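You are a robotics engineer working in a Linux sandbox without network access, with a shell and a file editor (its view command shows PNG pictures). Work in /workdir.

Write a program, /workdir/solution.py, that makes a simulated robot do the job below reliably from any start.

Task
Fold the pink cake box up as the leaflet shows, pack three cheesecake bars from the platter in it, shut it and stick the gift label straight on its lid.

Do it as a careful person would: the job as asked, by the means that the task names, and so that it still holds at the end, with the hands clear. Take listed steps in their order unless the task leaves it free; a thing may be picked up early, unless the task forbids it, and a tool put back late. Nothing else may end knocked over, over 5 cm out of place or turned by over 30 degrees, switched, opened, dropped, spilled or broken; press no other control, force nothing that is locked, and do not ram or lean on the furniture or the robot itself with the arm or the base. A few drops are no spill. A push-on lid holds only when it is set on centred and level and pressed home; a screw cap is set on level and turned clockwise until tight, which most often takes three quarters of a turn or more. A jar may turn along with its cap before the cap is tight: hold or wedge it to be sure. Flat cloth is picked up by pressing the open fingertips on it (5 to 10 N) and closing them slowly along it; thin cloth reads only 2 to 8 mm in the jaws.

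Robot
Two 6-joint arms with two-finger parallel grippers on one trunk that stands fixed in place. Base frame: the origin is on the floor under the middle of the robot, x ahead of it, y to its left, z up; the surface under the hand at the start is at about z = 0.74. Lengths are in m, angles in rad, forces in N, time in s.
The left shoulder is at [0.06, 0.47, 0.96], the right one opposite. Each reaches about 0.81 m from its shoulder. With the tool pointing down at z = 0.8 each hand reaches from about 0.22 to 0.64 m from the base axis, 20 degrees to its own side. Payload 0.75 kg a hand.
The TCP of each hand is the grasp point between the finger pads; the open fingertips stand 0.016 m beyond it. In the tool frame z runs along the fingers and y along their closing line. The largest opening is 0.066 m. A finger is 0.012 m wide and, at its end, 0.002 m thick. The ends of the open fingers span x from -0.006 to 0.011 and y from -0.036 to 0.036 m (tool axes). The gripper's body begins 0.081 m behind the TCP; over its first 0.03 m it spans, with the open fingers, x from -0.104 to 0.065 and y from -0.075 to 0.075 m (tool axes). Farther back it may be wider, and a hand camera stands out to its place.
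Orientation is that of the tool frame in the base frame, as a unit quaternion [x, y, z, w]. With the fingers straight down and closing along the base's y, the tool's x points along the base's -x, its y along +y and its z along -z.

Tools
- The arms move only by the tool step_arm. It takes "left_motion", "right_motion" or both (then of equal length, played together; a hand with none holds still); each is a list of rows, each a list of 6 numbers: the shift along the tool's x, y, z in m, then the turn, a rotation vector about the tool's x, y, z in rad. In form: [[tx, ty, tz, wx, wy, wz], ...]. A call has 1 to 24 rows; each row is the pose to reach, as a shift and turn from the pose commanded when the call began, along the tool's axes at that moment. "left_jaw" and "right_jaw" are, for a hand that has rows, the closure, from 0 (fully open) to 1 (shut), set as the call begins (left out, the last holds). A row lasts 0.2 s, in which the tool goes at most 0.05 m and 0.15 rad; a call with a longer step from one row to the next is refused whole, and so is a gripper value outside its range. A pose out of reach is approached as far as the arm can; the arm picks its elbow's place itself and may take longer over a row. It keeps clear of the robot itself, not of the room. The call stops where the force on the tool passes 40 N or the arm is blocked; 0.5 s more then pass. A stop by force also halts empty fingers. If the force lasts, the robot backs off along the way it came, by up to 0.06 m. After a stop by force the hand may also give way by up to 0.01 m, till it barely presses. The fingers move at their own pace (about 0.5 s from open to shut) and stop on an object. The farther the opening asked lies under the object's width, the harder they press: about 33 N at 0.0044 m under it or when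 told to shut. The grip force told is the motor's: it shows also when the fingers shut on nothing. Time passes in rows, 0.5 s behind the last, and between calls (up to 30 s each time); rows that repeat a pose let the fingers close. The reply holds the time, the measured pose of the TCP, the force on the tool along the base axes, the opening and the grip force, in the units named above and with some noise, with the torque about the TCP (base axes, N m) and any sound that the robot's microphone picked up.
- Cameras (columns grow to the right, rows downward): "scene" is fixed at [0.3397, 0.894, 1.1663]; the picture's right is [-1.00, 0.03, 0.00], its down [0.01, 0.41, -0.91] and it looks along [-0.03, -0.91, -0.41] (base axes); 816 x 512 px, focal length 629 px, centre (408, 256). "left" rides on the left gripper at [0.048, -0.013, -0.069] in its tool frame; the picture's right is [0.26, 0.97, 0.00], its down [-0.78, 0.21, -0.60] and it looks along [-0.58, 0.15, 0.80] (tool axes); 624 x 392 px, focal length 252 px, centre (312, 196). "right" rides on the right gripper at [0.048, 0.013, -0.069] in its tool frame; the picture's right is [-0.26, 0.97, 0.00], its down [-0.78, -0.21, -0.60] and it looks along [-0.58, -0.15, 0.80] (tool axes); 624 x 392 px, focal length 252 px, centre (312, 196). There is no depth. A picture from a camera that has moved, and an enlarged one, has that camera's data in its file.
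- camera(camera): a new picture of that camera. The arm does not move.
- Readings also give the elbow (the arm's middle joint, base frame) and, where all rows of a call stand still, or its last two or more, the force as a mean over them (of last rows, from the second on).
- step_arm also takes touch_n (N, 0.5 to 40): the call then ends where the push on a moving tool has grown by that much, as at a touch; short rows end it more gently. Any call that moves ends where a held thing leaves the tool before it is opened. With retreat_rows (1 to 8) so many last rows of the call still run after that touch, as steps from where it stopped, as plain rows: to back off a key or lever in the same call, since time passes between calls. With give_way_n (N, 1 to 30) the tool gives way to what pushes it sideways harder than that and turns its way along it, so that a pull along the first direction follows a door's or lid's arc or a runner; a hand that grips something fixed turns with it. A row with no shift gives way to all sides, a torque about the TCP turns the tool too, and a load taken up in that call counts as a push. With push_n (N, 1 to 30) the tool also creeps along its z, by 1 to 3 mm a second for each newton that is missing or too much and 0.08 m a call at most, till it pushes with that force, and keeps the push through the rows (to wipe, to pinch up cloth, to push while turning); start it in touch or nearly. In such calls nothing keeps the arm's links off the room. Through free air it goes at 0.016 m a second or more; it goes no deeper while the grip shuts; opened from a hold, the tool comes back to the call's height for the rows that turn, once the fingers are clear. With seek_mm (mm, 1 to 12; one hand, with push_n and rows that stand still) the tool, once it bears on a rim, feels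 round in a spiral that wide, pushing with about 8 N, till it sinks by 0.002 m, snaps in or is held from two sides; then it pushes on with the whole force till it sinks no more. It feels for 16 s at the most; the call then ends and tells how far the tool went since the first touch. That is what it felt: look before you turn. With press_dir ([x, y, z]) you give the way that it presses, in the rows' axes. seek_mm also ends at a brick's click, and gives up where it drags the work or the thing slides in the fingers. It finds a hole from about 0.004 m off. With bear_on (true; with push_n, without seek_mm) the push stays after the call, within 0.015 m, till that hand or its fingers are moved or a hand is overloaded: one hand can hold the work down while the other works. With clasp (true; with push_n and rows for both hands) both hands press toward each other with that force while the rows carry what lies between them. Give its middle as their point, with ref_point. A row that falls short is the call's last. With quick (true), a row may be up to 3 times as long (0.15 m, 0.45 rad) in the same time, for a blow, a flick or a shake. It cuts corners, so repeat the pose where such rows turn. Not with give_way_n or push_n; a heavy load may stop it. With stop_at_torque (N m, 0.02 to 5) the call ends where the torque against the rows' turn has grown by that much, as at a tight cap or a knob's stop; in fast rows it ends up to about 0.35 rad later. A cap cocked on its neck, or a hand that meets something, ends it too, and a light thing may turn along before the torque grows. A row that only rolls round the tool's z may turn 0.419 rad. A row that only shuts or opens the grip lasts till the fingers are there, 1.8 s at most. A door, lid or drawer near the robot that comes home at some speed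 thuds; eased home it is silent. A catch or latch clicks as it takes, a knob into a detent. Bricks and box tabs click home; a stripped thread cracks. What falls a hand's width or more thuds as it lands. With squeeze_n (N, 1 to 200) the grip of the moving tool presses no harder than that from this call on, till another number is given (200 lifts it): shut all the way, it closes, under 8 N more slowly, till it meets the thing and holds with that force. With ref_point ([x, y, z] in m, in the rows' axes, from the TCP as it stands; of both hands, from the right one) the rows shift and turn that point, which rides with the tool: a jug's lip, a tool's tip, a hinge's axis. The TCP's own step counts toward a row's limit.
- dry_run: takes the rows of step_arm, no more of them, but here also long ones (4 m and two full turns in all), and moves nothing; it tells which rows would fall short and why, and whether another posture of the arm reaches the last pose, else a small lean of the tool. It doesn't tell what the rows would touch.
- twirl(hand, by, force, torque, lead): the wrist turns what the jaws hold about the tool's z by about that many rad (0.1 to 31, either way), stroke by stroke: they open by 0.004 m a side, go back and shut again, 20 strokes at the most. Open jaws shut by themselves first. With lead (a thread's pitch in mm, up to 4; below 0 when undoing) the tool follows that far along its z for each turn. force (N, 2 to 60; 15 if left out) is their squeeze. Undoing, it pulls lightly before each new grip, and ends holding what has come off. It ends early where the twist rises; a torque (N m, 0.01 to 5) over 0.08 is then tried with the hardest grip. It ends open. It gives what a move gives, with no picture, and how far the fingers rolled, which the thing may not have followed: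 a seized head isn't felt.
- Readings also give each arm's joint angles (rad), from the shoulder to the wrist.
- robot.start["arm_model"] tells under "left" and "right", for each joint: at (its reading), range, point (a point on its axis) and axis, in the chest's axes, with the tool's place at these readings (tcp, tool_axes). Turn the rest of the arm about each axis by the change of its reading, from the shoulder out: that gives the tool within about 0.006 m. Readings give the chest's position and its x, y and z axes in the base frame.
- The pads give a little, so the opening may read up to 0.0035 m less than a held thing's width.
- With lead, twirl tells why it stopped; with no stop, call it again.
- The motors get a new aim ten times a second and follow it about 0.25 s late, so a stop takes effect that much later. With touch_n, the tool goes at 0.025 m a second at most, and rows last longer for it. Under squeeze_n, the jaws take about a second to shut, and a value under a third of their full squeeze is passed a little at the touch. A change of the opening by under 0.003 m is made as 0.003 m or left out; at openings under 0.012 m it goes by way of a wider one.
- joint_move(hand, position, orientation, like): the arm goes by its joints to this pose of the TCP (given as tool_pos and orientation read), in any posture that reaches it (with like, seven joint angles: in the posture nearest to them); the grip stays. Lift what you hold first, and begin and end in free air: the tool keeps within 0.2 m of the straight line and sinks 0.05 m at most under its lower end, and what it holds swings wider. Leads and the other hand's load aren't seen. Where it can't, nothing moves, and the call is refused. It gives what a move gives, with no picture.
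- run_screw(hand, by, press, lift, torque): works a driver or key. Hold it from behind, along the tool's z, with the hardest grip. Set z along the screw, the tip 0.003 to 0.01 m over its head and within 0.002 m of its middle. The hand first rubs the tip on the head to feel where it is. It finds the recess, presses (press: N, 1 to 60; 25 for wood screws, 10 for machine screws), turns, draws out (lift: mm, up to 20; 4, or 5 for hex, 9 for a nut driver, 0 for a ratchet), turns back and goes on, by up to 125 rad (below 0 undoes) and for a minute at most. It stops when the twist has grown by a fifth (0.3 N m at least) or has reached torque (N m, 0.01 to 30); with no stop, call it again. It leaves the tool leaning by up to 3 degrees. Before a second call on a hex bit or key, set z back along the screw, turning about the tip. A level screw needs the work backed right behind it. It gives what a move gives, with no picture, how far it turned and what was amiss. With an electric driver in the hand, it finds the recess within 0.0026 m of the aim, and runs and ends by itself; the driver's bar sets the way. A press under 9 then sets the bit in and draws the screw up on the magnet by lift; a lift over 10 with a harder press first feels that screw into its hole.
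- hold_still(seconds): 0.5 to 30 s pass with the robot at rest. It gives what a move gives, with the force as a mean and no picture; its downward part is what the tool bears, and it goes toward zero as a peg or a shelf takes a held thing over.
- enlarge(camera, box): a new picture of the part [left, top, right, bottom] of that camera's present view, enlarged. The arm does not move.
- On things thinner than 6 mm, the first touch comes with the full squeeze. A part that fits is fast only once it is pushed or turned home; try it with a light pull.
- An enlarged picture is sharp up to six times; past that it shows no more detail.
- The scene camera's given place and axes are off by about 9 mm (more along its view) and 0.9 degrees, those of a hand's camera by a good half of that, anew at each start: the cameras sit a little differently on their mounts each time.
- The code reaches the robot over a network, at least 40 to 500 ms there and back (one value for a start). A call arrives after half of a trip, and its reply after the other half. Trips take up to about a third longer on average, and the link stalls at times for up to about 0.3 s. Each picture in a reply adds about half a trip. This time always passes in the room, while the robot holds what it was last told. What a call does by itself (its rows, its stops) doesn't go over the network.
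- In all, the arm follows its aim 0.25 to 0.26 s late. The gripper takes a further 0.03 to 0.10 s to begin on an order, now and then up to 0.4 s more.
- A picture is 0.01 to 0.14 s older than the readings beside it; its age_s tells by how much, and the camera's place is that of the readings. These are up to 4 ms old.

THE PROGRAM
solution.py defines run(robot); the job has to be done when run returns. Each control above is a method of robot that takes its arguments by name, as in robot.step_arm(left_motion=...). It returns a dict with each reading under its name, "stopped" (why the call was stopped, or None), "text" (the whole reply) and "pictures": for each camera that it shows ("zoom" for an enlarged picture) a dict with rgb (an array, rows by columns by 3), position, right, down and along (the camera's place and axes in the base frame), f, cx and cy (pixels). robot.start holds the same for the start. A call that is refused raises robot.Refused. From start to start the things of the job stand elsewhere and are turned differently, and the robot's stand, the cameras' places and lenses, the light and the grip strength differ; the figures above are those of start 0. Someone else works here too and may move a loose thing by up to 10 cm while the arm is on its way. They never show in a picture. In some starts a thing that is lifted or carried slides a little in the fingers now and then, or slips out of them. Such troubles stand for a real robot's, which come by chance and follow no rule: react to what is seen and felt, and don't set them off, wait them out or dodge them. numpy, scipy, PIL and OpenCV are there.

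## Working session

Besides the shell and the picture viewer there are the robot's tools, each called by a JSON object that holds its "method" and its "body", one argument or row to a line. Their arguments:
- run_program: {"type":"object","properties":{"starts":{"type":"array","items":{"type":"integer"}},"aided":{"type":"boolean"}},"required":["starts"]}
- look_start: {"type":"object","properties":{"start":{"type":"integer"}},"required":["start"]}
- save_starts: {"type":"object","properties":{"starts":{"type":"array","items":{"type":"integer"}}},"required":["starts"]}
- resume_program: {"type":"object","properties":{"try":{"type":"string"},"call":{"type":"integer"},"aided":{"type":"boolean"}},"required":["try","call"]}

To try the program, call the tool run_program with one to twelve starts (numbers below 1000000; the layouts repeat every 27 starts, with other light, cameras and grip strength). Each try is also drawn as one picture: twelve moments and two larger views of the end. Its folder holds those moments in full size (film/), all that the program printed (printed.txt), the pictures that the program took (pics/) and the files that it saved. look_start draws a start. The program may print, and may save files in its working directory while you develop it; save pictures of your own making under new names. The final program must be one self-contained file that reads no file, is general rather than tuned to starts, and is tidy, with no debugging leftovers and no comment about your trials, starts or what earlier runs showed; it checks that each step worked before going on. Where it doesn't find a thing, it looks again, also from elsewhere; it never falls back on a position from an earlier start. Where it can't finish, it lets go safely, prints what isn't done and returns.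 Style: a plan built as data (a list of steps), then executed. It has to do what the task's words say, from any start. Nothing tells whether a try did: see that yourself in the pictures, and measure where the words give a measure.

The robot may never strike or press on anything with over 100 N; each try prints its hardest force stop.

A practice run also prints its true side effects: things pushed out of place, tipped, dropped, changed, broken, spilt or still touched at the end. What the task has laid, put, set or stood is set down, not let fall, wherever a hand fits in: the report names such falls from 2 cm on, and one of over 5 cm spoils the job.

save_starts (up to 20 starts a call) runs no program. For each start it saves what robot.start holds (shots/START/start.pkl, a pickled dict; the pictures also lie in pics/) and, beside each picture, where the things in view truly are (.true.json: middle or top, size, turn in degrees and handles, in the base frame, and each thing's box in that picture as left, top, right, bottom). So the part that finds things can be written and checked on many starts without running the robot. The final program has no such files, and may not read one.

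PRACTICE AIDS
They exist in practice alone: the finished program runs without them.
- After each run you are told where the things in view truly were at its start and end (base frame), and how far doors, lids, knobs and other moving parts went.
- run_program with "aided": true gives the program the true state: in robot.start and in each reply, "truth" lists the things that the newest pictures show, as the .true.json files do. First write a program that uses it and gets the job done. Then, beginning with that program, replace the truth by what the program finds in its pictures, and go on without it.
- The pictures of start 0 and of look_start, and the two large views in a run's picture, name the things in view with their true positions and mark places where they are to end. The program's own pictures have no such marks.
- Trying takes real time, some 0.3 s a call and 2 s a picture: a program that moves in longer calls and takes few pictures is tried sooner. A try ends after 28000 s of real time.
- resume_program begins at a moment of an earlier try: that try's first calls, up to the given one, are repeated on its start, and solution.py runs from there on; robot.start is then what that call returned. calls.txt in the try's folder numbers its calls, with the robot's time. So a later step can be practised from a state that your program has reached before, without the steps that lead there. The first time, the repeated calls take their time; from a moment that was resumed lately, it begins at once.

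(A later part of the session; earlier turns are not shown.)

```bash
cd /workdir; cat src/a_kin.py src/b_arm.py
```

```text
import re
from collections import namedtuple

import cv2
import numpy as np
from scipy.ndimage import gaussian_filter1d, maximum_filter, minimum_filter
from scipy.spatial.transform import Rotation

MM = 0.001
UP = np.array([0.0, 0.0, 1.0])
inv = np.linalg.inv
norm = np.linalg.norm


def unit(v):
    return np.asarray(v, float) / norm(v)


def turn(vector):
    """Rotation matrix of a rotation vector."""
    return cv2.Rodrigues(np.asarray(vector, float))[0]


def turn_of(R):
    """Rotation vector of a rotation matrix."""
    return Rotation.from_matrix(R).as_rotvec()


def pose(p=(0, 0, 0), R=np.eye(3)):
    T = np.eye(4)
    T[:3, :3], T[:3, 3] = R, p
    return T


def apply(T, points):
    return np.asarray(points, float) @ T[:3, :3].T + T[:3, 3]


def about(point, axis, degrees):
    """The motion that turns about a line."""
    R = turn(np.asarray(axis, float) * np.radians(degrees))
    return pose(np.asarray(point, float) - R @ point, R)


def blend(A, B, t):
    R = A[:3, :3] @ turn(t * turn_of(A[:3, :3].T @ B[:3, :3]))
    return pose(A[:3, 3] + t * (B[:3, 3] - A[:3, 3]), R)


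def axes(z, x):
    """Right-handed axes with this z and an x as near as can be to the given one."""
    z = unit(z)
    x = unit(np.asarray(x, float) - z * np.dot(x, z))
    return np.column_stack([x, np.cross(z, x), z])


def cosd(a):
    return np.cos(np.radians(a))


def sind(a):
    return np.sin(np.radians(a))


def wrap(degrees, period=360):
    return (degrees + period / 2) % period - period / 2


JOINTS = [0, 1, 3, 4, 5, 6]


class Chain:
    """Kinematics of one arm."""

    def __init__(self, model, chest):
        self.at = np.array(model['at'])[JOINTS]
        self.range = np.array(model['range'])[JOINTS]
        self.points = apply(chest, np.array(model['point'])[JOINTS])
        self.axes = np.array([unit(chest[:3, :3] @ model['axis'][j]) for j in JOINTS])
        R = Rotation.from_matrix(np.array(model['tool_axes']).T).as_matrix()
        self.tool = chest @ pose(model['tcp'], R)

    def forward(self, q):
        """Tool pose and Jacobian."""
        T, points, lines = np.eye(4), [], []
        for p, a, angle in zip(self.points, self.axes, q - self.at):
            points.append(apply(T, p))
            lines.append(T[:3, :3] @ a)
            R = turn(a * angle)
            T = T @ pose(p - R @ p, R)
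        T = T @ self.tool
        lines = np.array(lines)
        return T, np.vstack([np.cross(lines, T[:3, 3] - points).T, lines.T])

    def fk(self, q):
        return self.forward(q)[0]

    def ik(self, goal, q, free=False):
        """Joint angles near q for a pose, and by how much they miss it."""
        for _ in range(40):
            T, J = self.forward(q)
            miss = np.r_[goal[:3, 3] - T[:3, 3], turn_of(goal[:3, :3] @ T[:3, :3].T)]
            if np.abs(miss).max() < 1e-5:
                break
            step = np.linalg.solve(J.T @ J + 1e-5 * np.eye(6), J.T @ miss)
            q = q + step * min(1, 0.4 / np.abs(step).max())
            q = q if free else np.clip(q, *self.range.T)
        return q, norm(miss[:3]) + 0.1 * norm(miss[3:])

    def place(self, point, q):
        """The same wrist angles, with the first three joints set to bring the tool to a point."""
        for _ in range(12):
            T, J = self.forward(q)
            A = J[:3, :3]
            q = q + np.r_[np.linalg.solve(A.T @ A + 1e-3 * np.eye(3), A.T @ (point - T[:3, 3])), 0, 0, 0]
        return np.clip(q, *self.range.T)

    def stages(self, start, q_start, end, q_end):
        """Joint angles that take the tool along a line while the wrist goes evenly from one posture to another."""
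        count = int(np.ceil(max(norm(end - start) / 0.08, np.abs(q_end - q_start)[3:].max() / 0.5) - 1e-6))
        return [self.place(start + t * (end - start), q_start + t * (q_end - q_start)) for t in np.linspace(0, 1, count + 1)[1:]]

    def posture(self, goal, flipped=False):
        """Joint angles for a pose with the elbow up and the wrist bent down, or else turned over."""
        out = goal[:3, 3] - 0.2 * goal[:3, 2] - self.points[1]
        q = np.array([np.arctan2(out[1], out[0]) * self.axes[0, 2], 0.4, 1.2, 0, 1.4, 0])
        T, J = self.forward(q)
        level = turn(np.cross(goal[:3, 2], T[:3, 2])) @ goal[:3, 0]
        q[5] = np.arctan2(level @ T[:3, 1], level @ T[:3, 0]) * (J[3:, 5] @ T[:3, 2])
        q = self.ik(goal, q, free=True)[0]
        if flipped:
            q[3:] = q[3] + np.pi, -q[4], q[5] + np.pi
        return self.ik(goal, np.clip(wrap(q, 2 * np.pi), *self.range.T))


TIP = np.array([0.004, 0.0, 0.016])                  # middle of the fingertips, tool frame
STIFFNESS = np.array([80, 250, 220, 70, 103, 12.0])  # of the joints, N m / rad
DEAD_BAND = np.radians([0.3, 0.62, 0.4, 0.12, 0.1, 0.3])
SAG = np.radians([0, 1.8, 1.5, 0, 0, 0])             # per metre of lever


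class Trouble(Exception):
    """A step did not go as it should."""


class Arm:
    """One arm. `offset` corrects its joint readings and `lift` its height; `push` is a force that it is to exert."""

    def __init__(self, name, start):
        self.name = name
        chest = pose(start['chest position'], np.array(start['chest axes']).T)
        self.chain = Chain(start['arm_model'][name], chest)
        self.offset, self.bias, self.heading = np.zeros(6), np.zeros(6), np.zeros(6)
        self.read(start)
        self.lift, self.command, self.anchored = 0, self.raw, False
        self.rest()

    def read(self, reply):
        get = lambda key: np.array(reply[f'{self.name}_{key}'])
        self.raw = pose(get('tool_pos'), Rotation.from_quat(get('orientation')).as_matrix())
        self.q = get('joint angles')[JOINTS]
        J, lever = self.levers(self.q)
        torques = J.T @ np.r_[get('ft_force'), get('ft_torque')]
        trust = 1 / (STIFFNESS * DEAD_BAND + 0.1)
        self.force = np.linalg.lstsq(lever.T * trust[:, None], torques * trust, rcond=None)[0]
        self.width = float(get('gripper_width'))

    def levers(self, q):
        """Jacobians of the tool and of the fingertips."""
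        T, J = self.chain.forward(q)
        return J, J[:3] + np.cross(J[3:].T, T[:3, :3] @ TIP).T

    def rest(self):
        """Take the place where the arm stands as its goal."""
        self.goal, self.q_goal = self.pose, self.q
        self.push = self.pushed = np.zeros(3)

    @property
    def pose(self):
        return pose(UP * self.lift) @ self.chain.fk(self.q + self.offset) @ inv(self.chain.fk(self.q)) @ self.raw

    @property
    def tip(self):
        return apply(self.pose, TIP)

    def within_reach(self, path):
        """As much of a path as the joints allow with some play left."""
        q = self.q_goal + self.offset
        for count, T in enumerate(path):
            q, miss = self.chain.ik(T, q)
            if count and (miss > MM or np.abs(self.chain.range.T - q + self.offset).min() < 0.04):
                return path[:count]
        return path

    def lead(self, path):
        """Commands that lead the soft joints along a path of true poses."""
        q, heading, commands = self.q_goal, self.heading, []
        for T, push in zip(path, np.linspace(self.pushed, self.push, len(path) + 1)[1:]):
            true, miss = self.chain.ik(pose(-UP * self.lift) @ T, q + self.offset)
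            if miss > 0.004:
                raise Trouble(f'the {self.name} arm cannot reach {T[:3, 3].round(3)}')
            heading = np.clip(heading + (true - self.offset - q) / np.radians(0.15), -1, 1)
            q = true - self.offset
            J, lever = self.levers(q)
            ahead = heading * DEAD_BAND + SAG * J[2] + lever.T @ push / STIFFNESS
            commands.append(self.chain.fk(q + ahead + self.bias))
        return commands, q, heading


def subdivide(paths, step, angle):
    """Cut paths of equal length into common short rows; their first poses are left out."""
    rows = {arm: [] for arm in paths}
    for legs in zip(*(zip(path, path[1:]) for path in paths.values())):
        size = max(max(norm(B[:3, 3] - A[:3, 3]) / step, norm(turn_of(A[:3, :3].T @ B[:3, :3])) / angle)
                   for A, B in legs)
        count = max(1, int(np.ceil(size - 1e-6)))
        for arm, (A, B) in zip(paths, legs):
            rows[arm] += [blend(A, B, (i + 1) / count) for i in range(count)]
    return rows


class Robot:
    """Both arms, moved in true poses."""

    def __init__(self, api):
        self.api = api
        self.left, self.right = Arm('left', api.start), Arm('right', api.start)
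        self.arms = (self.left, self.right)
        self.heard = ''

    def note(self, reply):
        for arm in self.arms:
            arm.read(reply)
        self.heard += ' '.join(line for line in reply['text'].split('\n') if line.startswith('heard'))
        return reply

    def aim(self, arm, T, q):
        """Go to a pose by the joints, which also makes it the robot's commanded pose."""
        self.note(self.api.joint_move(hand=arm.name, position=T[:3, 3].tolist(), like=np.insert(q, 2, 0).tolist(),
                                      orientation=Rotation.from_matrix(T[:3, :3]).as_quat().tolist()))
        arm.command, arm.anchored = T, True

    def anchor(self, arm):
        """Make the commanded pose known, by one that leaves the arm where it stands."""
        try:
            self.aim(arm, pose(UP * 5 * MM) @ arm.raw, arm.q)
        except self.api.Refused:
            arm.command, arm.anchored = arm.raw, False

    def wait(self, seconds):
        self.note(self.api.hold_still(seconds=seconds))

    def play(self, rows, jaws, options):
        """Send one call of rows; tell how many of them were played and what stopped them."""
        call = dict(options)
        for arm in rows:
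            steps = [inv(arm.command) @ T for T in rows[arm]]
            call[arm.name + '_motion'] = [np.r_[T[:3, 3], turn_of(T[:3, :3])].tolist() for T in steps]
            if arm in jaws:
                call[arm.name + '_jaw'] = float(np.clip(1 - jaws[arm] / 66, 0, 1))
        reply = self.note(self.api.step_arm(**call))
        stop = reply['stopped'] or ('out of reach' if 'out of reach' in reply['text'] else None)
        for arm in rows:
            arm.command = rows[arm][-1]
            if stop:
                self.anchor(arm)
        for arm in self.arms:
            if reply['stopped'] and arm not in rows:  # a stop also takes back the command of the idle arm
                former = arm.command
                self.anchor(arm)
                self.play(subdivide({arm: [arm.command, former]}, 0.048, 0.145), {}, {})
        return stop

    def move(self, paths, jaws={}, step=0.03, learn=False, **options):
        """Play paths of equal length together, in rows of at most `step` metres."""
        paths = subdivide({arm: [arm.goal, *path] for arm, path in paths.items()}, step, 0.13)
        plans = {arm: arm.lead(path) for arm, path in paths.items()}
        rest, slips = {arm: plans[arm][0] for arm in paths}, 0
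        while any(rest.values()):
            rows = subdivide({arm: [arm.command, *rest[arm]] for arm in paths}, 0.048, 0.145)
            stop = self.play({arm: rows[arm][:24] for arm in rows}, jaws, options)
            done = 24
            if stop and 'left the tool' in stop and slips < 4:
                done, slips = int(re.search(r'row (\d+)', stop).group(1)) - 1, slips + 1
            elif stop:
                for arm in rows:
                    arm.rest()
                raise Trouble(f'a move fell short: {stop}')
            rest = {arm: rows[arm][done:] for arm in rows}
        for arm, (_, q, heading) in plans.items():
            arm.goal, arm.q_goal, arm.heading, arm.pushed = paths[arm][-1], q, heading, arm.push
            if learn:
                arm.bias += 0.7 * np.clip(q - arm.q, -0.02, 0.02)

    def go(self, arm, *path, jaw=None, push=None, **options):
        """Move one arm; `jaw` is the opening in mm, `push` the force to build up on the way."""
        if push is not None:
            arm.push = push * np.ones(3)
        self.move({arm: list(path)}, {} if jaw is None else {arm: jaw}, **options)

    def settle(self, arm, *path, **options):
        """Move through free air and take up what the arm falls short by."""
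        self.go(arm, *path, learn=True, **options)
        for _ in range(2):
            if norm(arm.tip - apply(arm.goal, TIP)) > 1.5 * MM:
                self.go(arm, arm.goal, learn=True)

    def insist(self, arm, *path, along, most=8, within=1.0, **options):
        """Move against a spring, and push as hard as it takes to get there in one direction."""
        self.go(arm, *path, **options)
        for _ in range(3):
            short = (apply(arm.goal, TIP) - arm.tip) @ along
            if abs(short) < within * MM:
                break
            give = ((along @ arm.levers(arm.q)[1]) ** 2 / STIFFNESS).sum()
            force = arm.push @ along
            self.go(arm, arm.goal, push=arm.push + along * (np.clip(force + 0.8 * short / give, -most, most) - force))

    def swing(self, arm, goal, flipped=False, jaw=None):
        """Go straight to a pose, with any large turn of the wrist made at the higher end, as its ranges allow."""
        q, miss = arm.chain.posture(goal, flipped)
        if miss > 0.004:
            raise Trouble(f'the {arm.name} arm cannot reach {goal[:3, 3].round(3)}')
        if not arm.anchored:
            self.anchor(arm)
        here, start, end = arm.q_goal + arm.offset, arm.goal[:3, 3], goal[:3, 3]
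        high = start if start[2] > end[2] else end
        if here[4] * q[4] < 0:
            self.go(arm, arm.goal, *map(arm.chain.fk, arm.chain.stages(start, here, high, here)), step=0.04)
            for stage in arm.chain.stages(high, here, high, q):
                self.aim(arm, arm.chain.fk(stage - arm.offset), stage - arm.offset)
                arm.rest()
            legs = [(high, q, end, q)]
        elif np.abs(q - here)[3:].max() > 0.9:
            legs = [(start, here, high, here), (high, here, high, q), (high, q, end, q)]
        else:
            legs = [(start, here, end, q)]
        path = [arm.chain.fk(stage) for leg in legs for stage in arm.chain.stages(*leg)]
        self.go(arm, *path[:-1], goal, jaw=jaw, step=0.04)
```

```bash
cd /workdir; cat src/c_model.py src/d_sight.py
```

```text
TABLE = 0.74  # height of the table top
CARD = 2.8    # thickness of the card; the box is measured in mm, x to its right and y toward its lid


def both_sides(points):
    return points + [(-x, y) for x, y in points[::-1]]


def blank():
    """Each panel's parent, a point on its crease, the way that it lies from there, and its outline."""
    panels = {
        'base': (None, (0, 0), (0, 1), both_sides([(93.2, -56.5), (93.2, 56.5)])),
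        'front': ('base', (0, -56.5), (0, -1), both_sides([(4, -109), (9, -113), (11, -119.5), (90, -119.5), (90, -56.5)])),
        'back': ('base', (0, 56.5), (0, 1), both_sides([(90, 56.5), (90, 119.5)])),
        'lid': ('back', (0, 119.5), (0, 1), both_sides([(81.8, 119.5), (81.8, 229.1)])),
        'tuck': ('lid', (0, 229.1), (0, 1), both_sides([(77.5, 229.1), (77.5, 266), (75.5, 275), (69, 283), (59, 285.5)])),
    }
    ear = [(90, 59.5), (138, 59.5), (141.5, 63), (141.5, 103), (116, 116), (90, 118)]
    wing = [(81.8, 123), (92, 124), (104, 130.5), (113, 138), (121, 147), (135.5, 169), (135.5, 204), (81.8, 223.5)]
    for side, s in (('left', -1), ('right', 1)):
        for name, parent, crease, outline in (
                ('front ear', 'front', 90, [(x, -y) for x, y in ear]),
                ('back ear', 'back', 90, ear),
                ('wing', 'lid', 81.8, wing),
                ('outer', 'base', 93.2, [(93.2, -57.5), (156.3, -57.5), (156.3, 57.5), (93.2, 57.5)]),
                ('top', f'{side} outer', 156.3, [(156.3, -54), (163.2, -54), (163.2, 54), (156.3, 54)]),
                ('inner', f'{side} top', 163.2, [(163.2, -54), (224, -51), (224, 51), (163.2, 54)])):
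            panels[f'{side} {name}'] = (parent, (s * crease, 0), (s, 0), [(s * x, y) for x, y in outline])
    return panels


def outline_points(outline, spacing):
    """Points round an outline with their directions; the corners get none."""
    points, ways = [], []
    for a, b in zip(np.array(outline, float), np.roll(outline, -1, axis=0)):
        count = max(1, round(norm(b - a) / spacing))
        points += [a + (b - a) * i / count for i in range(count)]
        ways += [(b - a) / max(norm(b - a), 1e-9) * (i > 0) for i in range(count)]
    return np.c_[points, np.full(len(points), CARD / 2)] * MM, np.c_[ways, np.zeros(len(ways))]


PANELS = blank()
CREASES = list(PANELS)[1:]
OUTLINES = {name: outline_points(panel[3], 6) for name, panel in PANELS.items()}
OWNER = np.repeat(np.arange(len(PANELS)), [len(points) for points, _ in OUTLINES.values()])


def carries(crease, name):
    return name is not None and (name == crease or carries(crease, PANELS[name][0]))


def chart():
    """The number of the panel at each millimetre of the blank, or -1; the middle of the base is at (300, 300)."""
    numbers = np.full((600, 600), -1, np.int32)
    for number, panel in enumerate(PANELS.values()):
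        cv2.fillPoly(numbers, [np.round(panel[3]).astype(np.int32) + 300], number)
    return numbers


def cut_edges():
    """Which of the outlines' points lie on a cut edge and not on a crease."""
    points, ways = (np.vstack(part) for part in zip(*OUTLINES.values()))
    x, y, _ = np.round([points / MM + 300 + s * np.cross(ways, UP) for s in (-2, 2)]).astype(int).T
    parents = np.array([-1] + [list(PANELS).index(PANELS[name][0]) for name in CREASES] + [-2])
    a, b = np.sort(CHART[y, x]).T
    return (a < 0) | (a != b) & (parents[b] != a)


CHART = chart()
CUT = cut_edges()
CARRIES = np.array([[carries(crease, name) for crease in CREASES] for name in PANELS])


class Box:
    """Where the box stands and how far each crease is folded, in degrees."""

    def __init__(self, x, y, yaw, angles={}):
        self.place = np.array([x, y, yaw], float)
        self.angles = {name: angles.get(name, 0.0) for name in CREASES}
        self.frame = pose([x, y, TABLE], turn(UP * np.radians(yaw)))

    def changed(self, step):
        """The box with a step added to its place and angles."""
        turns = np.r_[step[3:], np.zeros(len(CREASES))]
        return Box(*self.place + step[:3], {name: self.angles[name] + t for name, t in zip(CREASES, turns)})

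    def folded(self, angles):
        return Box(*self.place, {**self.angles, **angles})

    def frames(self):
        """What takes each panel from the flat blank to its place."""
        frames = {None: self.frame}
        for name, (parent, point, way, _) in PANELS.items():
            frames[name] = frames[parent] @ about(np.array([*point, CARD / 2]) * MM, (way[1], -way[0], 0),
                                                  self.angles.get(name, 0))
        return frames

    def edges(self):
        """Points on the edges of all panels, with the directions of the edges and the panels' normals."""
        frames = self.frames()
        parts = [(apply(frames[name], points), ways @ frames[name][:3, :3].T, np.tile(frames[name][:3, 2], (len(ways), 1)))
                 for name, (points, ways) in OUTLINES.items()]
        return [np.vstack(part) for part in zip(*parts)]

    def hidden(self, points, eye):
        """Which of the points lie behind a panel, as seen from an eye."""
        frames, behind = self.frames(), np.zeros(len(points), bool)
        for number, name in enumerate(PANELS):
            a, b = (apply(inv(frames[name]), p) / MM - (0, 0, CARD / 2) for p in (eye, points))
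            through = (a[2] * b[:, 2] < 0) & (np.abs(b[:, 2]) > CARD)
            x, y, _ = np.clip(a + (b[through] - a) * a[2] / (a[2] - b[through, 2:]) + 300, 0, 599).astype(int).T
            behind[through] |= CHART[y, x] == number
        return behind

    def twists(self):
        """How the box moves with a metre in x and y, a degree of yaw and a degree of each crease."""
        frames = self.frames()
        lines = [twist(self.frame[:3, 3], UP)]
        for name in CREASES:
            _, point, way, _ = PANELS[name]
            T = frames[name]
            lines.append(twist(apply(T, np.array([*point, CARD / 2]) * MM), T[:3, :3] @ (way[1], -way[0], 0)))
        return np.vstack([np.eye(6)[3:5], lines])


def twist(point, axis):
    """A turn of one degree about a line, as rotation vector and velocity at the origin."""
    return np.radians(np.r_[axis, np.cross(point, axis)])


def disc(size):
    return cv2.getStructuringElement(cv2.MORPH_ELLIPSE, (size, size))


def opened(mask, size):
    return cv2.morphologyEx(mask.astype(np.uint8), cv2.MORPH_OPEN, disc(size))


def sample(image, pixels):
    """Interpolated values of an image at pixels in an array of rows and columns; nought outside it."""
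    return cv2.remap(image.astype(np.float32, copy=False), pixels.astype(np.float32), None, cv2.INTER_LINEAR)


class Camera:
    """A camera with the error of its mount (m, degrees) and the colour that the table has in it."""

    def __init__(self, name, arm=None):
        self.name, self.arm = name, arm
        self.mount, self.white = np.zeros(6), None

    def spread(self):
        """How far the mount and the joint readings may be off."""
        return np.r_[np.array([5, 5, 8]) * MM, [0.7] * 3, [1.8] * 6 * bool(self.arm)]

    def errors(self):
        return np.r_[self.mount, np.degrees(self.arm.offset) if self.arm else []]

    def correct(self, step):
        self.mount = self.mount + step[:6]
        if self.arm:
            self.arm.offset = self.arm.offset + np.radians(step[6:])


class View:
    """One picture, with its pixels sorted by colour."""

    def __init__(self, camera, picture, q=None):
        self.camera, self.q = camera, q
        self.told = pose(picture['position'], Rotation.from_matrix(
            np.array([picture['right'], picture['down'], picture['along']]).T).as_matrix())
        self.f, self.centre = picture['f'], np.array([picture['cx'], picture['cy']]) - 0.5
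        self.update()
        rgb = cv2.GaussianBlur(picture['rgb'].astype(np.float32), (0, 0), 0.7) + 2
        self.shape = rgb.shape[:2]
        if camera.white is None:
            grey = rgb[(np.abs(np.log(rgb / rgb[..., 1:2])).max(2) < 0.14) & (rgb[..., 1] > 90)]
            camera.white = np.median(grey[grey[:, 1] >= np.median(grey[:, 1])], axis=0)
        self.rgb = rgb / camera.white
        r, g, b = self.rgb.transpose(2, 0, 1)
        redness, blueness = np.log(r / g), np.log(b / g)
        self.blush, self.light, self.whiteness = r - g, r, np.minimum(g, b)
        self.dark = cv2.dilate(opened((r < 0.4) & (redness < 0.36), 5), disc(5))
        self.pink = opened((redness > 0.17) & (redness < 0.85) & (blueness > -0.02) & (r > 0.2), 3) & (1 - self.dark)
        self.red = opened(redness > 0.85, 2)
        self.clear = (1 - self.dark) & (1 - self.pink)
        around = cv2.morphologyEx(np.clip(redness, 0, 0.6), cv2.MORPH_CLOSE, disc(9))
        amid_pink = cv2.morphologyEx(self.pink, cv2.MORPH_CLOSE, disc(7)) & (1 - self.dark)
        self.cuts = cv2.GaussianBlur(amid_pink * np.clip((around - redness) / (around + 0.05) - 0.1, 0, 0.4), (0, 0), 1)
        self.evidence = cv2.resize(self.pink.astype(np.float32) - self.clear, None, fx=0.25, fy=0.25, interpolation=cv2.INTER_AREA)

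    def update(self):
        """Work out the camera's true pose."""
        camera = self.camera
        self.pose = self.told @ pose(camera.mount[:3], turn(np.radians(camera.mount[3:])))
        if camera.arm:
            chain = camera.arm.chain
            self.pose = chain.fk(self.q + camera.arm.offset) @ inv(chain.fk(self.q)) @ self.pose
        self.eye = self.pose[:3, 3]

    def twists(self):
        """How the camera moves with each of its errors."""
        lines = [np.r_[0, 0, 0, axis] for axis in self.pose[:3, :3].T] + [twist(self.eye, axis) for axis in self.pose[:3, :3].T]
        if self.camera.arm:
            T, J = self.camera.arm.chain.forward(self.q + self.camera.arm.offset)
            lines += [np.radians(np.r_[j[3:], j[:3] + np.cross(T[:3, 3], j[3:])]) for j in J.T]
        return np.array(lines)

    def project(self, points):
        local = (points - self.eye) @ self.pose[:3, :3]
        return self.centre + self.f * local[..., :2] / np.maximum(local[..., 2:], 0.01)

    def ground(self, pixels, height):
        """Where pixels lie if they are at this height."""
        rays = np.c_[(np.asarray(pixels) - self.centre) / self.f, np.ones(len(pixels))] @ self.pose[:3, :3].T
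        return self.eye + rays * (height - self.eye[2]) / np.minimum(rays[:, 2:], -1e-3)

    def facing(self, edges):
        """The edge points, taken to the side of the card that the camera sees."""
        points, _, normals = edges
        return points + normals * CARD / 2 * MM * np.sign(((self.eye - points) * normals).sum(1, keepdims=True))

    def silhouette(self, points, scale=1):
        mask = np.zeros((self.shape[0] // scale, self.shape[1] // scale), np.uint8)
        pixels = np.clip((self.project(points) + 0.5) / scale - 0.5, -2000, 2000)
        for panel in np.split(np.round(pixels * 8).astype(np.int32), np.flatnonzero(np.diff(OWNER)) + 1):
            cv2.fillPoly(mask, [panel], 1, shift=3)
        return mask

    def overlap(self, points):
        """The pink that a box's silhouette covers, less the background that it covers."""
        return float((self.silhouette(points, 4) * self.evidence).sum())

    def support(self, box):
        """How well a box covers the pink, and how well its edges lie on the pale cuts that show amid the pink."""
        points, drawn = box.edges()[0], np.zeros(self.shape, np.uint8)
        seen = points[CUT][~box.hidden(points[CUT], self.eye)]
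        columns, rows = np.clip(np.round(self.project(seen)), 0, np.array(self.shape[::-1]) - 1).astype(int).T
        drawn[rows, columns] = 1
        return self.overlap(points) + 2 * float(np.vdot(self.cuts, cv2.dilate(drawn, disc(5))))

    def borders(self, edges, reach):
        """Seek the pink's border across the silhouette. Gives the edge points that have one, their pixels on
        it and its outward normals, and how many points were sought."""
        points = self.facing(edges)
        mask, pixels = self.silhouette(points), self.project(points)
        normals = (self.project(points + edges[1] * MM) - pixels)[:, ::-1] * (1, -1)
        normals /= norm(normals, axis=1, keepdims=True) + 1e-9
        across = lambda image, t: sample(image, pixels[:, None] + normals[:, None] * np.array(t)[:, None])
        covered = across(mask, [-3, -2, 2, 3])
        normals *= np.sign(covered @ (1, 1, -1, -1))[:, None]
        in_sight = across(1 - self.dark, [-4, 0, 4]).min(1) > 0.9
        sought = in_sight & (np.abs(covered @ (1, 1, -1, -1)) > 1.5)
        t = np.arange(-reach, reach + 0.1, 0.5)
        fall = across(self.blush, t - 1) - across(self.blush, t + 1)
        fits = (across(self.pink, t - 3) > 0.5) & (across(self.clear, t + 3) > 0.5) & (fall > 0.04)
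        worth = fall * fits * np.exp(-(t / reach) ** 2)
        best = worth.argmax(1)[:, None]
        weight = np.maximum(fall - 0.6 * np.take_along_axis(fall, best, 1), 0) * (np.abs(t - t[best]) <= 2)
        shift = (weight @ t) / (weight.sum(1) + 1e-9)
        found = np.flatnonzero(sought & (worth.max(1) > 0))
        return found, (pixels + normals * shift[:, None])[found], normals[found], int(sought.sum())

    def misfit(self, edges, found, pixels, normals):
        """How far the borders lie outside the edges (pixels), and how that shrinks with a twist of the edges."""
        points = self.facing(edges)[found]
        local = (points - self.eye) @ self.pose[:3, :3]
        slope = np.c_[normals, -(normals * local[:, :2]).sum(1) / local[:, 2]] * self.f / local[:, 2:] @ self.pose[:3, :3].T
        return ((pixels - self.project(points)) * normals).sum(1), np.c_[np.cross(points, slope), slope]


def climb(box, views, steps):
    """Shift and turn a box for as long as it covers more pink; gives the score too."""
    local = apply(inv(box.frame), box.edges()[0])
    score = lambda trial: sum(view.overlap(apply(trial.frame, local)) for view in views)
    best = score(box)
    for step in steps:
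        moves = np.vstack([np.eye(3), -np.eye(3)]) * (step * MM, step * MM, step / 2.5)
        for _ in range(12):
            before = best
            for move in moves:
                trial = box.changed(move)
                value = score(trial)
                if value > best:
                    box, best = trial, value
            if best == before:
                break
    return best, box


def fit(box, views, spread, reaches, cameras=(), first=None, trust=0.5):
    """Fit a box to the pink's borders, within the spread of its place and angles. The given cameras are
    corrected along with it; `first` has a box for each view to seek the first borders from.
    Gives the box, the spread that is left and the share of its silhouette that lies on a border."""
    size = len(spread)
    starts = dict(zip(cameras, np.cumsum([size] + [len(camera.spread()) for camera in cameras])))
    spread, moved = np.concatenate([spread] + [camera.spread() for camera in cameras]), np.zeros(size)
    for reach in reaches:
        borders = [view.borders(guess.edges(), reach) for view, guess in zip(views, first or [box] * len(views))]
        for scale in (30, 10, 4, 2) if first else (reach / 2, reach / 4):
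            H = np.diag(spread ** -2.0)
            pull = -H @ np.concatenate([moved] + [camera.errors() for camera in cameras])
            edges, twists, hits = box.edges(), box.twists(), 0
            for view, (found, pixels, normals, _) in zip(views, borders):
                miss, slopes = view.misfit(edges, found, pixels, normals)
                J = np.zeros((len(found), len(spread)))
                J[:, :size] = (slopes @ twists.T * np.c_[np.ones((len(found), 3)), CARRIES[OWNER[found]]])[:, :size]
                if view.camera in starts:
                    J[:, starts[view.camera]:][:, :len(view.camera.spread())] = -slopes @ view.twists().T
                weight = trust / (1 + (miss / scale) ** 2)
                H, pull, hits = H + J.T * weight @ J, pull + J.T @ (weight * miss), hits + (np.abs(miss) < 2).sum()
            step = np.linalg.solve(H, pull)
            box, moved = box.changed(step[:size]), moved + step[:size]
            for camera, start in starts.items():
                camera.correct(step[start:start + len(camera.spread())])
            for view in views if cameras else ():
                view.update()
        first = None
    return box, np.sqrt(np.diag(inv(H)))[:size], hits / max(1, sum(border[3] for border in borders))


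def measure(guess, views, watched, shifts):
    """The box near a guess, with the watched creases at whatever angles the views support best.
    Gives that support, the box, and the share of its silhouette that lies on a border."""
    support = lambda box: sum(view.support(box) for view in views)
    spread = lambda free: [0.03, 0.03, 10] + [free if name in watched else 3 for name in CREASES]
    box = max((climb(guess.changed(shift), views, (20, 8, 4)) for shift in shifts), key=lambda result: result[0])[1]
    box = fit(box, views, spread(12), (12, 8, 5), trust=0.08)[0]
    for name in watched:
        trials = [box] + [box.folded({name: angle}) for angle in range(-20, 97, 4)]
        box = max(trials, key=lambda trial: support(trial) - 0.15 * abs(trial.angles[name] - guess.angles[name]))
    box, _, share = fit(box, views, spread(5), (5, 3), trust=0.08)
    return support(box), box, share


def find_blank(views):
    """The flat blank, wherever it lies and however it is turned."""
    xy = np.mgrid[0.1:0.62:0.01, -0.35:0.45:0.01].transpose(1, 2, 0)
    spots = np.dstack([xy, np.full(xy.shape[:2], TABLE)])
    votes = sum(sample(view.pink, view.project(spots)) - sample(view.clear, view.project(spots)) for view in views)
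    if (votes > 0).sum() < 100:
        raise Trouble('the blank is not in sight')
    x, y = np.median(xy[votes > 0], axis=0)
    seeds = [Box(x + 0.05 * sind(yaw), y - 0.05 * cosd(yaw), yaw) for yaw in range(-180, 180, 30)]
    return max((climb(seed, views, (24, 10)) for seed in seeds), key=lambda result: result[0])[1]


def calibrate(views):
    """Find the blank and, from its outline in all views, the errors of the cameras and of the joint readings."""
    box = find_blank(views[::3])
    first = [fit(climb(box, [view], (10, 4))[1], [view], [0.02, 0.02, 5], (10, 6))[0] for view in views]
    cameras = list(dict.fromkeys(view.camera for view in views))
    return fit(box, views, [0.1, 0.1, 20], (8, 8, 5, 3, 3), cameras, first)
```

```bash
cd /workdir; cat src/e_things.py src/f_room.py; cat chk.py
```

```text
BAR = np.array([86, 40, 25])  # mm
LABEL = np.array([70, 90])
BAR_TOP, FEEDER_TOP = 0.771, 0.815


def flat(x, y, z, yaw):
    return pose([x, y, z], turn(UP * np.radians(yaw)))


def yaw_of(T):
    return np.degrees(np.arctan2(T[1, 0], T[0, 0]))


def plane(x, y, z):
    """A grid of level points, from two slices."""
    x, y = np.mgrid[x, y]
    return np.dstack([x, y, np.full(x.shape, z)])


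def bar_print(x, y):
    """A red top with three dots of cream."""
    return (np.abs(x) < BAR[0] / 2) & (np.abs(y) < BAR[1] / 2) & (np.hypot(np.abs(np.abs(x) - 13.5) - 13.5, y) > 7.5)


def label_print(x, y):
    """A red border, and a red headline toward y."""
    border = np.abs(np.maximum(np.abs(x) - 31, np.abs(y) - 41)) < 1.5
    return 0.6 * border + ((np.abs(x) < 25) & (np.abs(y - 25) < 3.5))


# How red a thing is from point to point, half its size (mm), the blush that counts as red, the match that will do.
Pattern = namedtuple('Pattern', 'red half full least')
BAR_PATTERN = Pattern(bar_print, (48, 24), 0.25, 0.75)
LABEL_PATTERN = Pattern(label_print, (34, 44), 0.1, 0.72)


def square(half, step):
    return plane(*[slice(-step * round(h / step), step * (round(h / step) + 0.5), step) for h in half], 0)


def peaks(view, pattern, centre, reach, yaws, step):
    """The best matches of a pattern, with their frames, in the plane of a frame and within a reach (mm) of it."""
    x, y, _ = square(pattern.half, step).transpose(2, 0, 1)
    template = cv2.GaussianBlur(pattern.red(x, y).astype(np.float32), (0, 0), 1.5 / step)
    template = unit(template - template.mean())
    spots, image, found = square(np.add(pattern.half, reach), step), np.clip(view.blush / pattern.full, -0.2, 1), []
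    mean = lambda values: cv2.blur(values, template.shape[::-1])
    for yaw in yaws:
        frame = centre @ flat(0, 0, 0, yaw)
        seen = sample(image, view.project(apply(frame, spots * MM)))
        score = cv2.filter2D(seen, -1, template) / np.sqrt((mean(seen ** 2) - mean(seen) ** 2 + 0.005) * template.size)
        score *= np.abs(spots).max(2) <= reach
        best = (score == maximum_filter(score, round(30 / step))) & (score > 0.8 * pattern.least)
        found += [(value, frame @ pose(spot * MM)) for value, spot in zip(score[best], spots[best])]
    return sorted(found, key=lambda peak: -peak[0])


def find(view, pattern, centre, reach, yaws):
    """The frames of the things with this pattern, the best match first."""
    things, tried = [], []
    for _, guess in peaks(view, pattern, centre, reach, yaws, 2.5):
        if not near(guess, tried) and len(tried) < 6:
            tried.append(guess)
            things += [frame for score, frame in peaks(view, pattern, guess, 4, np.arange(-4, 4.1, 0.5), 0.5)[:1]
                       if score > pattern.least]
    return things


def near(frame, others, distance=0.03):
    return any(norm(frame[:2, 3] - other[:2, 3]) < distance for other in others)


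def find_bars(view):
    return find(view, BAR_PATTERN, flat(0.45, 0.35, BAR_TOP, 0), 380, range(0, 180, 6))


def find_label(view):
    return find(view, LABEL_PATTERN, flat(0.45, -0.35, FEEDER_TOP, -90), 300, range(-70, 71, 5))


def find_leaflet(views):
    """A frame on the shadow where the leaflet's stand meets the table, with x pointing away, or None."""
    spots = plane(slice(0.5, 0.86, 0.002), slice(-0.3, 0.3, 0.004), TABLE)
    shade = count = 0
    for view in views:
        pixels = view.project(spots)
        light = cv2.blur(sample(view.light, pixels), (3, 2))
        clear = cv2.erode((sample(view.clear, pixels) > 0.9).astype(np.uint8), np.ones((15, 3)))
        dip = np.minimum(np.roll(light, 6, 0), np.roll(light, -5, 0)) - light
        shade, count = shade + clear * np.clip(dip, -0.05, 0.1), count + clear
    shade = shade / (count + 0.5)
    rows, columns = np.indices(shade.shape)
    lines = [(sample(shade, np.dstack([columns, rows + slope * spots[..., 1] / 0.002])).mean(1), slope)
             for slope in np.arange(-0.25, 0.25, 0.01)]
    depth, slope = max(lines, key=lambda line: line[0].max())
    return flat(spots[depth.argmax(), 0, 0] - 0.003, 0, TABLE, -np.degrees(np.arctan(slope))) if depth.max() > 0.01 else None


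class Room:
    """What stands round the box, as upright blocks: a frame, half the length and width, and two heights."""

    def __init__(self):
        self.blocks = {'robot': [(np.eye(4), (0.165, 1), 0.02, 0.125), (np.eye(4), (0.085, 1), -1, 1)]}

    def note_leaflet(self, foot):
        self.blocks['leaflet'] = [(foot @ pose([0.2, 0, 0]), (0.2, 0.3), -1, 0.1)]

    def note_label(self, label):
        self.blocks['feeder'] = [(label @ pose([0, 0.038, 0]), (0.06, 0.06), -1, 0.085), (label, LABEL / 2 * MM, 0.06, 0.085)]

    def note_bars(self, bars):
        self.blocks['platter'] = [(bar, (0.058, 0.045), -1, 0.045) for bar in bars]

    def clearance(self, points):
        """The least level distance from the blocks of each set of points."""
        gaps, height = [], points[..., 2] - TABLE
        for frame, half, low, high in sum(self.blocks.values(), []):
            x, y = np.moveaxis(np.abs((points[..., :2] - frame[:2, 3]) @ frame[:2, :2]) - half, -1, 0)
            gap = np.hypot(np.maximum(x, 0), np.maximum(y, 0)) + np.minimum(np.maximum(x, y), 0)
            gaps.append(np.where((height > low) & (height < high), gap, 1).min(-1))
        return np.min(gaps, axis=0)

    def station(self, box, need):
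        """Where the box is best put for a step, or None if it stands well enough."""
        places = np.stack(np.meshgrid(*map(np.linspace, need.low, need.high, (13, 15, 9))), -1).reshape(-1, 3)
        places = np.vstack([places, [*box.place[:2], -90 + wrap(box.place[2] + 90)]])
        gaps = np.minimum(self.clearance(placed(np.vstack([bulk(box), np.array(need.hands) * MM]), places)), 0.02)
        best = (gaps + 3 * np.minimum(gaps - 0.005, 0) - 0.12 * norm((places - need.best) * LEVER, axis=1))[:-1].argmax()
        within = (np.abs(places[-1] - np.clip(places[-1], need.low, need.high)) < (0.007, 0.007, 2)).all()
        return None if within and gaps[-1] > min(gaps[best] - 0.006, 0.008) else places[best]

    def route(self, box, goal):
        """Frames that lead the box to a place, turning it the way round that keeps it the clearest."""
        side = np.arange(-12, 13) * 0.01
        offsets = np.stack(np.meshgrid(side, side, [0], indexing='ij'), -1)[:, :, 0]
        gaps = self.clearance(plane(slice(-0.2, 1, 0.005), slice(-0.8, 0.8, 0.005), TABLE)[:, :, None])
        points, sweep, routes = bulk(box), wrap(goal[2] - box.place[2]), []
        for sweep in [sweep] + [sweep - 360 * np.sign(sweep)] * int(abs(sweep) > 100):
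            end = np.r_[goal[:2], box.place[2] + sweep]
            line = np.linspace(box.place, end, 3 + int(norm((end - box.place) * LEVER) / 0.012))
            totals = [1e9 * norm(offsets, axis=2)]
            for place in line[1:]:
                cells = (placed(points, place + offsets.reshape(-1, 3))[..., 1::-1] + (0.8, 0.2)) / 0.005
                crowding = np.maximum(0.02 - sample(gaps, cells).min(1), 0).reshape(totals[0].shape)
                totals.append(minimum_filter(totals[-1], 3) + 1 + (crowding / 0.003) ** 2 + (norm(offsets, axis=2) / 0.05) ** 2)
            way = [offsets[12, 12]]
            for total in totals[-2::-1]:
                near = np.abs(offsets - way[0]).max(2) < 0.015
                way.insert(0, offsets[near][total[near].argmin()])
            way[1:-1] = gaussian_filter1d(np.array(way), 1, axis=0)[1:-1]
            routes.append((totals[-1][12, 12], line + way))
        return [Box(*place).frame for place in min(routes, key=lambda route: route[0])[1]]

    def grips(self, box, route):
        """Two spots on the flat card by which the left and the right hand can drag it farthest along a route,
        and the number of the route's frames that they are good for."""
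        spots = flat_spots(box)
        tips = np.array([apply(frame, spots) for frame in route])
        x, y = tips[..., 0], tips[..., 1]
        free = (self.clearance(tips[:, :, None] + UPRIGHT_HAND) > 0.012) & (x > 0.27)
        left, right = (free & (np.hypot(x - 0.06, y + s * 0.47) < 0.58) for s in (-1, 1))
        apart = y[:, :, None] - y[:, None]
        count = np.logical_and.accumulate(left[:, :, None] & right[:, None] & (apart > 0.18)).sum(0)
        worth = count + np.minimum(apart[0], 0.3) - 0.5 * norm(spots[:, None] + spots[None], axis=2)
        pair = np.unravel_index(worth.argmax(), worth.shape)
        return spots[list(pair)] / MM, count[pair]


LEVER = np.array([1, 1, 0.003])  # metres that the box's rim goes with each of x, y and yaw
UPRIGHT_HAND = np.array([(x, y * s, z) for x, y, z in ((-25, 30, 40), (25, 30, 40), (-26, 75, 78), (22, 75, 78), (-77, 25, 78),
                                                       (104, 21, 101)) for s in (-1, 1)]) * MM


def placed(points, places):
    """Points of the box, for the box at each of these places."""
    x, y, yaw = np.moveaxis(places, -1, 0)[..., None]
    u, v, w = points.T
    return np.stack(np.broadcast_arrays(x + u * cosd(yaw) - v * sind(yaw), y + u * sind(yaw) + v * cosd(yaw), TABLE + w), -1)


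def bulk(box):
    """Points on the edges of the box as it is folded, in its own frame."""
    return apply(inv(box.frame), box.edges()[0][::4])


def flat_spots(box):
    """Spots well within the panels that lie on the table, and away from those that are raised."""
    frames, edges = box.frames(), apply(inv(box.frame), box.edges()[0])
    mask = np.zeros((600, 600), np.uint8)
    for name, panel in PANELS.items():
        if frames[name][2, 2] > cosd(10):
            cv2.fillPoly(mask, [np.round(panel[3]).astype(np.int32) + 300], 1)
    inner = cv2.erode(cv2.dilate(mask, disc(5)), disc(45))
    spots = np.array([(x, y, 0) for x in range(-195, 196, 15) for y in range(-90, 271, 15) if inner[y + 300, x + 300]]) * MM
    raised = edges[edges[:, 2] > 0.012]
    return spots[(norm(spots[:, None, :2] - raised[:, :2], axis=2) > 0.025 + 0.8 * raised[:, 2]).all(1)]
"""rehearsal of the plan with a perfect robot: reach, singularities, collisions"""
import pickle,numpy as np,sys,final as S
from final import *
st=pickle.load(open('shots/5/start.pkl','rb'))
SRC=open('final.py').read().split('\n')
import os; ALL=os.environ.get('ALL')
class Api:
    start=st; Refused=KeyError
def line():
    f=sys._getframe(2)
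    while f.f_code.co_name in ('go','swing','settle','move','insist','aim','anchor','pinch','<lambda>'): f=f.f_back
    return f.f_code.co_name+': '+SRC[f.f_lineno-1].strip()[:60]
def inswing():
    f=sys._getframe(1)
    while f:
        if f.f_code.co_name=='swing': return True
        f=f.f_back
    return False
BOXES={'rail':((-22,-75,-85),(26,75,-62)),'cam':((45,-28,-90),(78,28,-62)),'mount':((-104,-21,-120),(-30,21,-85)),'body':((-35,-35,-200),(35,35,-85)),'fing':((-25,-30,-62),(25,30,-25))}
def corners(lo,hi,n=2): return np.stack(np.meshgrid(*[np.linspace(a,b,n) for a,b in zip(lo,hi)]),-1).reshape(-1,3)*MM
HP=np.vstack([corners(*b) for b in BOXES.values()]); HP3=np.vstack([corners(*b,4) for b in BOXES.values()])
def fingers(w): return np.array([(x,s*(w/2+y),z) for x,y,z in((0,2,16),(-15,15,-14),(15,15,-14),(-25,28,-44),(25,28,-44)) for s in(-1,1)])*MM
def surface(box):
    out=[];fr=box.frames()
    for n,p in PANELS.items():
        o=np.array(p[3],np.float32); g=[(x,y,1.4) for x in np.arange(o[:,0].min(),o[:,0].max()+1,9) for y in np.arange(o[:,1].min(),o[:,1].max()+1,9) if cv2.pointPolygonTest(o,(x,y),False)>=0]
        out.append(apply(fr[n],np.array(g)*MM))
    return np.vstack(out+[box.edges()[0]])
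def inside(T,pts,pad,w=None):
    l=apply(inv(T),pts)/MM; r=[n for n,(lo,hi) in BOXES.items() if ((l>np.array(lo)-pad)&(l<np.array(hi)+pad)).all(1).any()]
    if w is not None and ((np.abs(l[:,0])<10+pad)&(np.abs(np.abs(l[:,1])-w/2-4)<4+pad)&(l[:,2]>-30)&(l[:,2]<16+pad)).any(): r.append('tips')
    return r
class FakeView:
    def __init__(s,job): pass
    def overlap(s,p): return -abs(p[:,2].max()-TABLE-0.342*sind(TILT))
TILT=27
def rehearse(place,steps,bar=(0.45,0.33,25),label=(0.53,-0.33,-100),full=True,verbose=False):
    job=Job(Api()); bot=job.bot; issues={}; swept={}; cur=[None]; surf=[None,None]; clock=[0,0]
    def flag(*k): issues.setdefault(cur[0],{}).setdefault(k[:3],k[3:])
    def check(a,T,q):
        P=apply(T,np.vstack([HP,fingers(a.width/MM)])); h=P[:,2]-TABLE
        if h[:len(HP)-8].min()<0.012: flag('LOW',a.name,line(),h.min().round(3))
        low=P[(h<0.10)&(h>0.02),0]
        if len(low) and low.min()<0.165: flag('SLAB',a.name,line(),low.min().round(3))
        w=apply(T,[0,0,-0.2])
        if w[0]<0.14 and abs(w[1])<0.15: flag('TRUNK',a.name,line(),w.round(3))
        swept.setdefault(cur[0],[]).append(apply(inv(job.box.frame),P[h<0.11])/MM)
        if full:
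            o=bot.left if a is bot.right else bot.right
            r=inside(o.goal,apply(T,HP3),0)
            if r: flag('HANDS',a.name,line(),r)
            if inswing() or ALL:
                for k in (0,1):
                    r=inside(T,surf[k],2,None if ALL else a.width/MM)
                    if r: flag('BOX%d'%k,a.name,line(),r)
    def move(paths,jaws={},step=0.03,learn=False,**o):
        n=len(list(subdivide({a:[a.goal,*p] for a,p in paths.items()},step,0.13).values())[0]); clock[0]+=0.2*n+0.8; clock[1]+=1
        paths=subdivide({a:[a.goal,*p] for a,p in paths.items()},0.03,0.13)
        for a,p in paths.items():
            if a in jaws: a.width=max(jaws[a],2)*MM if o.get('squeeze_n') not in(12,4.5) else {12:0.057,4.5:0.039}[o['squeeze_n']]
            q=a.q_goal
            for T in p:
                q0=q; q,e=a.chain.ik(T,q)
                if e>0.002: flag('UNREACH',a.name,line(),apply(T,TIP).round(3),round(e,3),q.round(2)); q=a.chain.posture(p[-1],q[4]<0)[0]; break
                if abs(q[4])<0.2 and not inswing() or np.abs(q-q0).max()>0.6: flag('SINGULAR',a.name,line(),q.round(2))
                if q[2]>2.85: flag('STRETCH',a.name,line(),q.round(2))
                check(a,T,q)
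            a.q=a.q_goal=q; a.raw=a.goal=a.command=p[-1]; a.force=-a.push
    def sync(a,q=None):
        a.anchored=True
        if q is not None: a.q=a.q_goal=q; a.raw=a.goal=a.command=a.chain.fk(q); check(a,a.goal,q); clock[0]+=1.5; clock[1]+=1
    def wait(s): clock[0]+=s
    type(bot).heard=property(lambda s:'click',lambda s,v:None)
    bot.move=move; bot.anchor=sync; bot.aim=lambda a,T,q:sync(a,q); job.has_moved=lambda a:False; job.check_jaws=lambda *a:None; job.look=lambda **k:None; bot.wait=wait
    job.glance=lambda a:None; job.pinch=lambda a,*k:bot.go(a,*[a.goal]*5,jaw=0); job.view=lambda n:FakeView(job); job.bars_packed=lambda:0
    B=flat(bar[0],bar[1],TABLE,bar[2]); S.find_bars=lambda v:[B]*1; job.find_again=lambda a,p,f,n:f; S.peaks=lambda *a:[]; S.find_label=lambda v:[flat(label[0],label[1],0.815,label[2])]
    job.box=Box(*place); surf[:]=[np.zeros((1,3))]*2
    for s in SIDE:
        a=job.hands(s)[0]; sync(a,a.chain.posture(hand_pose(AHEAD,s,*PARK))[0])
    issues.clear()
    for i,step in enumerate(PLAN):
        after=job.box.folded(step.folds)
        if i in steps:
            cur[0]=i; t0=list(clock)
            if place[0] is not None and full: surf[:]=surface(job.box),surface(after)
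            try: step.skill(job,*step.args); job.park()
            except Trouble as e:
                flag('TROUBLE','',str(e))
                for s in SIDE:
                    a=job.hands(s)[0]; a.push=np.zeros(3); sync(a,a.chain.posture(hand_pose(AHEAD,s,*PARK))[0])
            if verbose:
                print(i,step.title,'%.0f s %d calls'%(clock[0]-t0[0],clock[1]-t0[1]))
                for k,v in issues.get(i,{}).items(): print('    ',*k,*v)
        job.box=after; job.folds.update(step.folds)
    return issues,swept
if __name__=='__main__':
    if sys.argv[1]=='all':
        for i,step in enumerate(PLAN):
            if i and (len(sys.argv)<3 or str(i) in sys.argv[2:]): rehearse((min(step.need.best[0],0.36) if i<3 else step.need.best[0],0,-90),[i],verbose=True)
    elif sys.argv[1]=='corners':
        import itertools
        for i in map(int,sys.argv[2:]):
            n=PLAN[i].need; bad=[]
            for c in itertools.product(*zip(np.subtract(n.low,(.007,.007,2.5)),np.add(n.high,(.007,.007,2.5)))):
                r=rehearse(c,[i],full=False)[0].get(i)
                if r: bad.append(f'{np.round(c,3).tolist()} '+' '.join(sorted({k[0]+':'+k[1][:1] for k in r})))
            print(i,PLAN[i].title,*bad,sep='\n      ',flush=True)
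    elif sys.argv[1]=='label':
        rehearse((0.41,0,-90),[24],label=tuple(map(float,sys.argv[2:5])),verbose=True)
    elif sys.argv[1]=='at':
        rehearse(tuple(map(float,sys.argv[2:5])),list(map(int,sys.argv[5:])),verbose=True)
    else:
        for i in map(int,sys.argv[2:]):
            print(i,PLAN[i].title,'  rows X, groups yaw -105 -97 -90 -83 -75, columns Y -.06..+.09')
            for X in (0.30,0.32,0.34,0.36,0.38,0.40):
                row=[]
                for yaw in(-105,-97,-90,-83,-75):
                    g=''
                    for Y in (-0.06,-0.01,0.04,0.09):
                        r=rehearse((X,Y,yaw),[i],full=False)[0].get(i)
                        g+='.' if not r else sorted({'UNREACH':'U','TROUBLE':'U','SLAB':'b','SINGULAR':'s','STRETCH':'x','LOW':'l','TRUNK':'t'}[k[0]] for k in r)[0]
                    row.append(g)
                print('%.2f'%X,*row,flush=True)
```

```bash
cd /workdir; ls runs | tail -20; for s in 6 4 10 11 7; do d=$(ls -d runs/084*_$s runs/084*/*$s 2>/dev/null | head -1); echo "== $s $d"; done; ls runs/084* | head -30
```

```text
077_start6
077_start8
078_start3
079_start3
080_start8
081_start5
082_start3
083_start3
084_start0
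084_start1
084_start10
084_start11
084_start2
084_start3
084_start4
084_start5
084_start6
084_start7
084_start8
084_start9
== 6 
== 4 
== 10 
== 11 
== 7 
runs/084_start0:
calls.txt
film
film.png
log.txt
look0033.pkl
look0063.pkl
look0084.pkl
look0105.pkl
look0132.pkl
look0153.pkl
look0174.pkl
look0197.pkl
look0251.pkl
look0278.pkl
look0318.pkl
look0346.pkl
look0390.pkl
look0434.pkl
look0476.pkl
pics
printed.txt
solution.py

runs/084_start1:
calls.txt
film
film.png
log.txt
look0033.pkl
```

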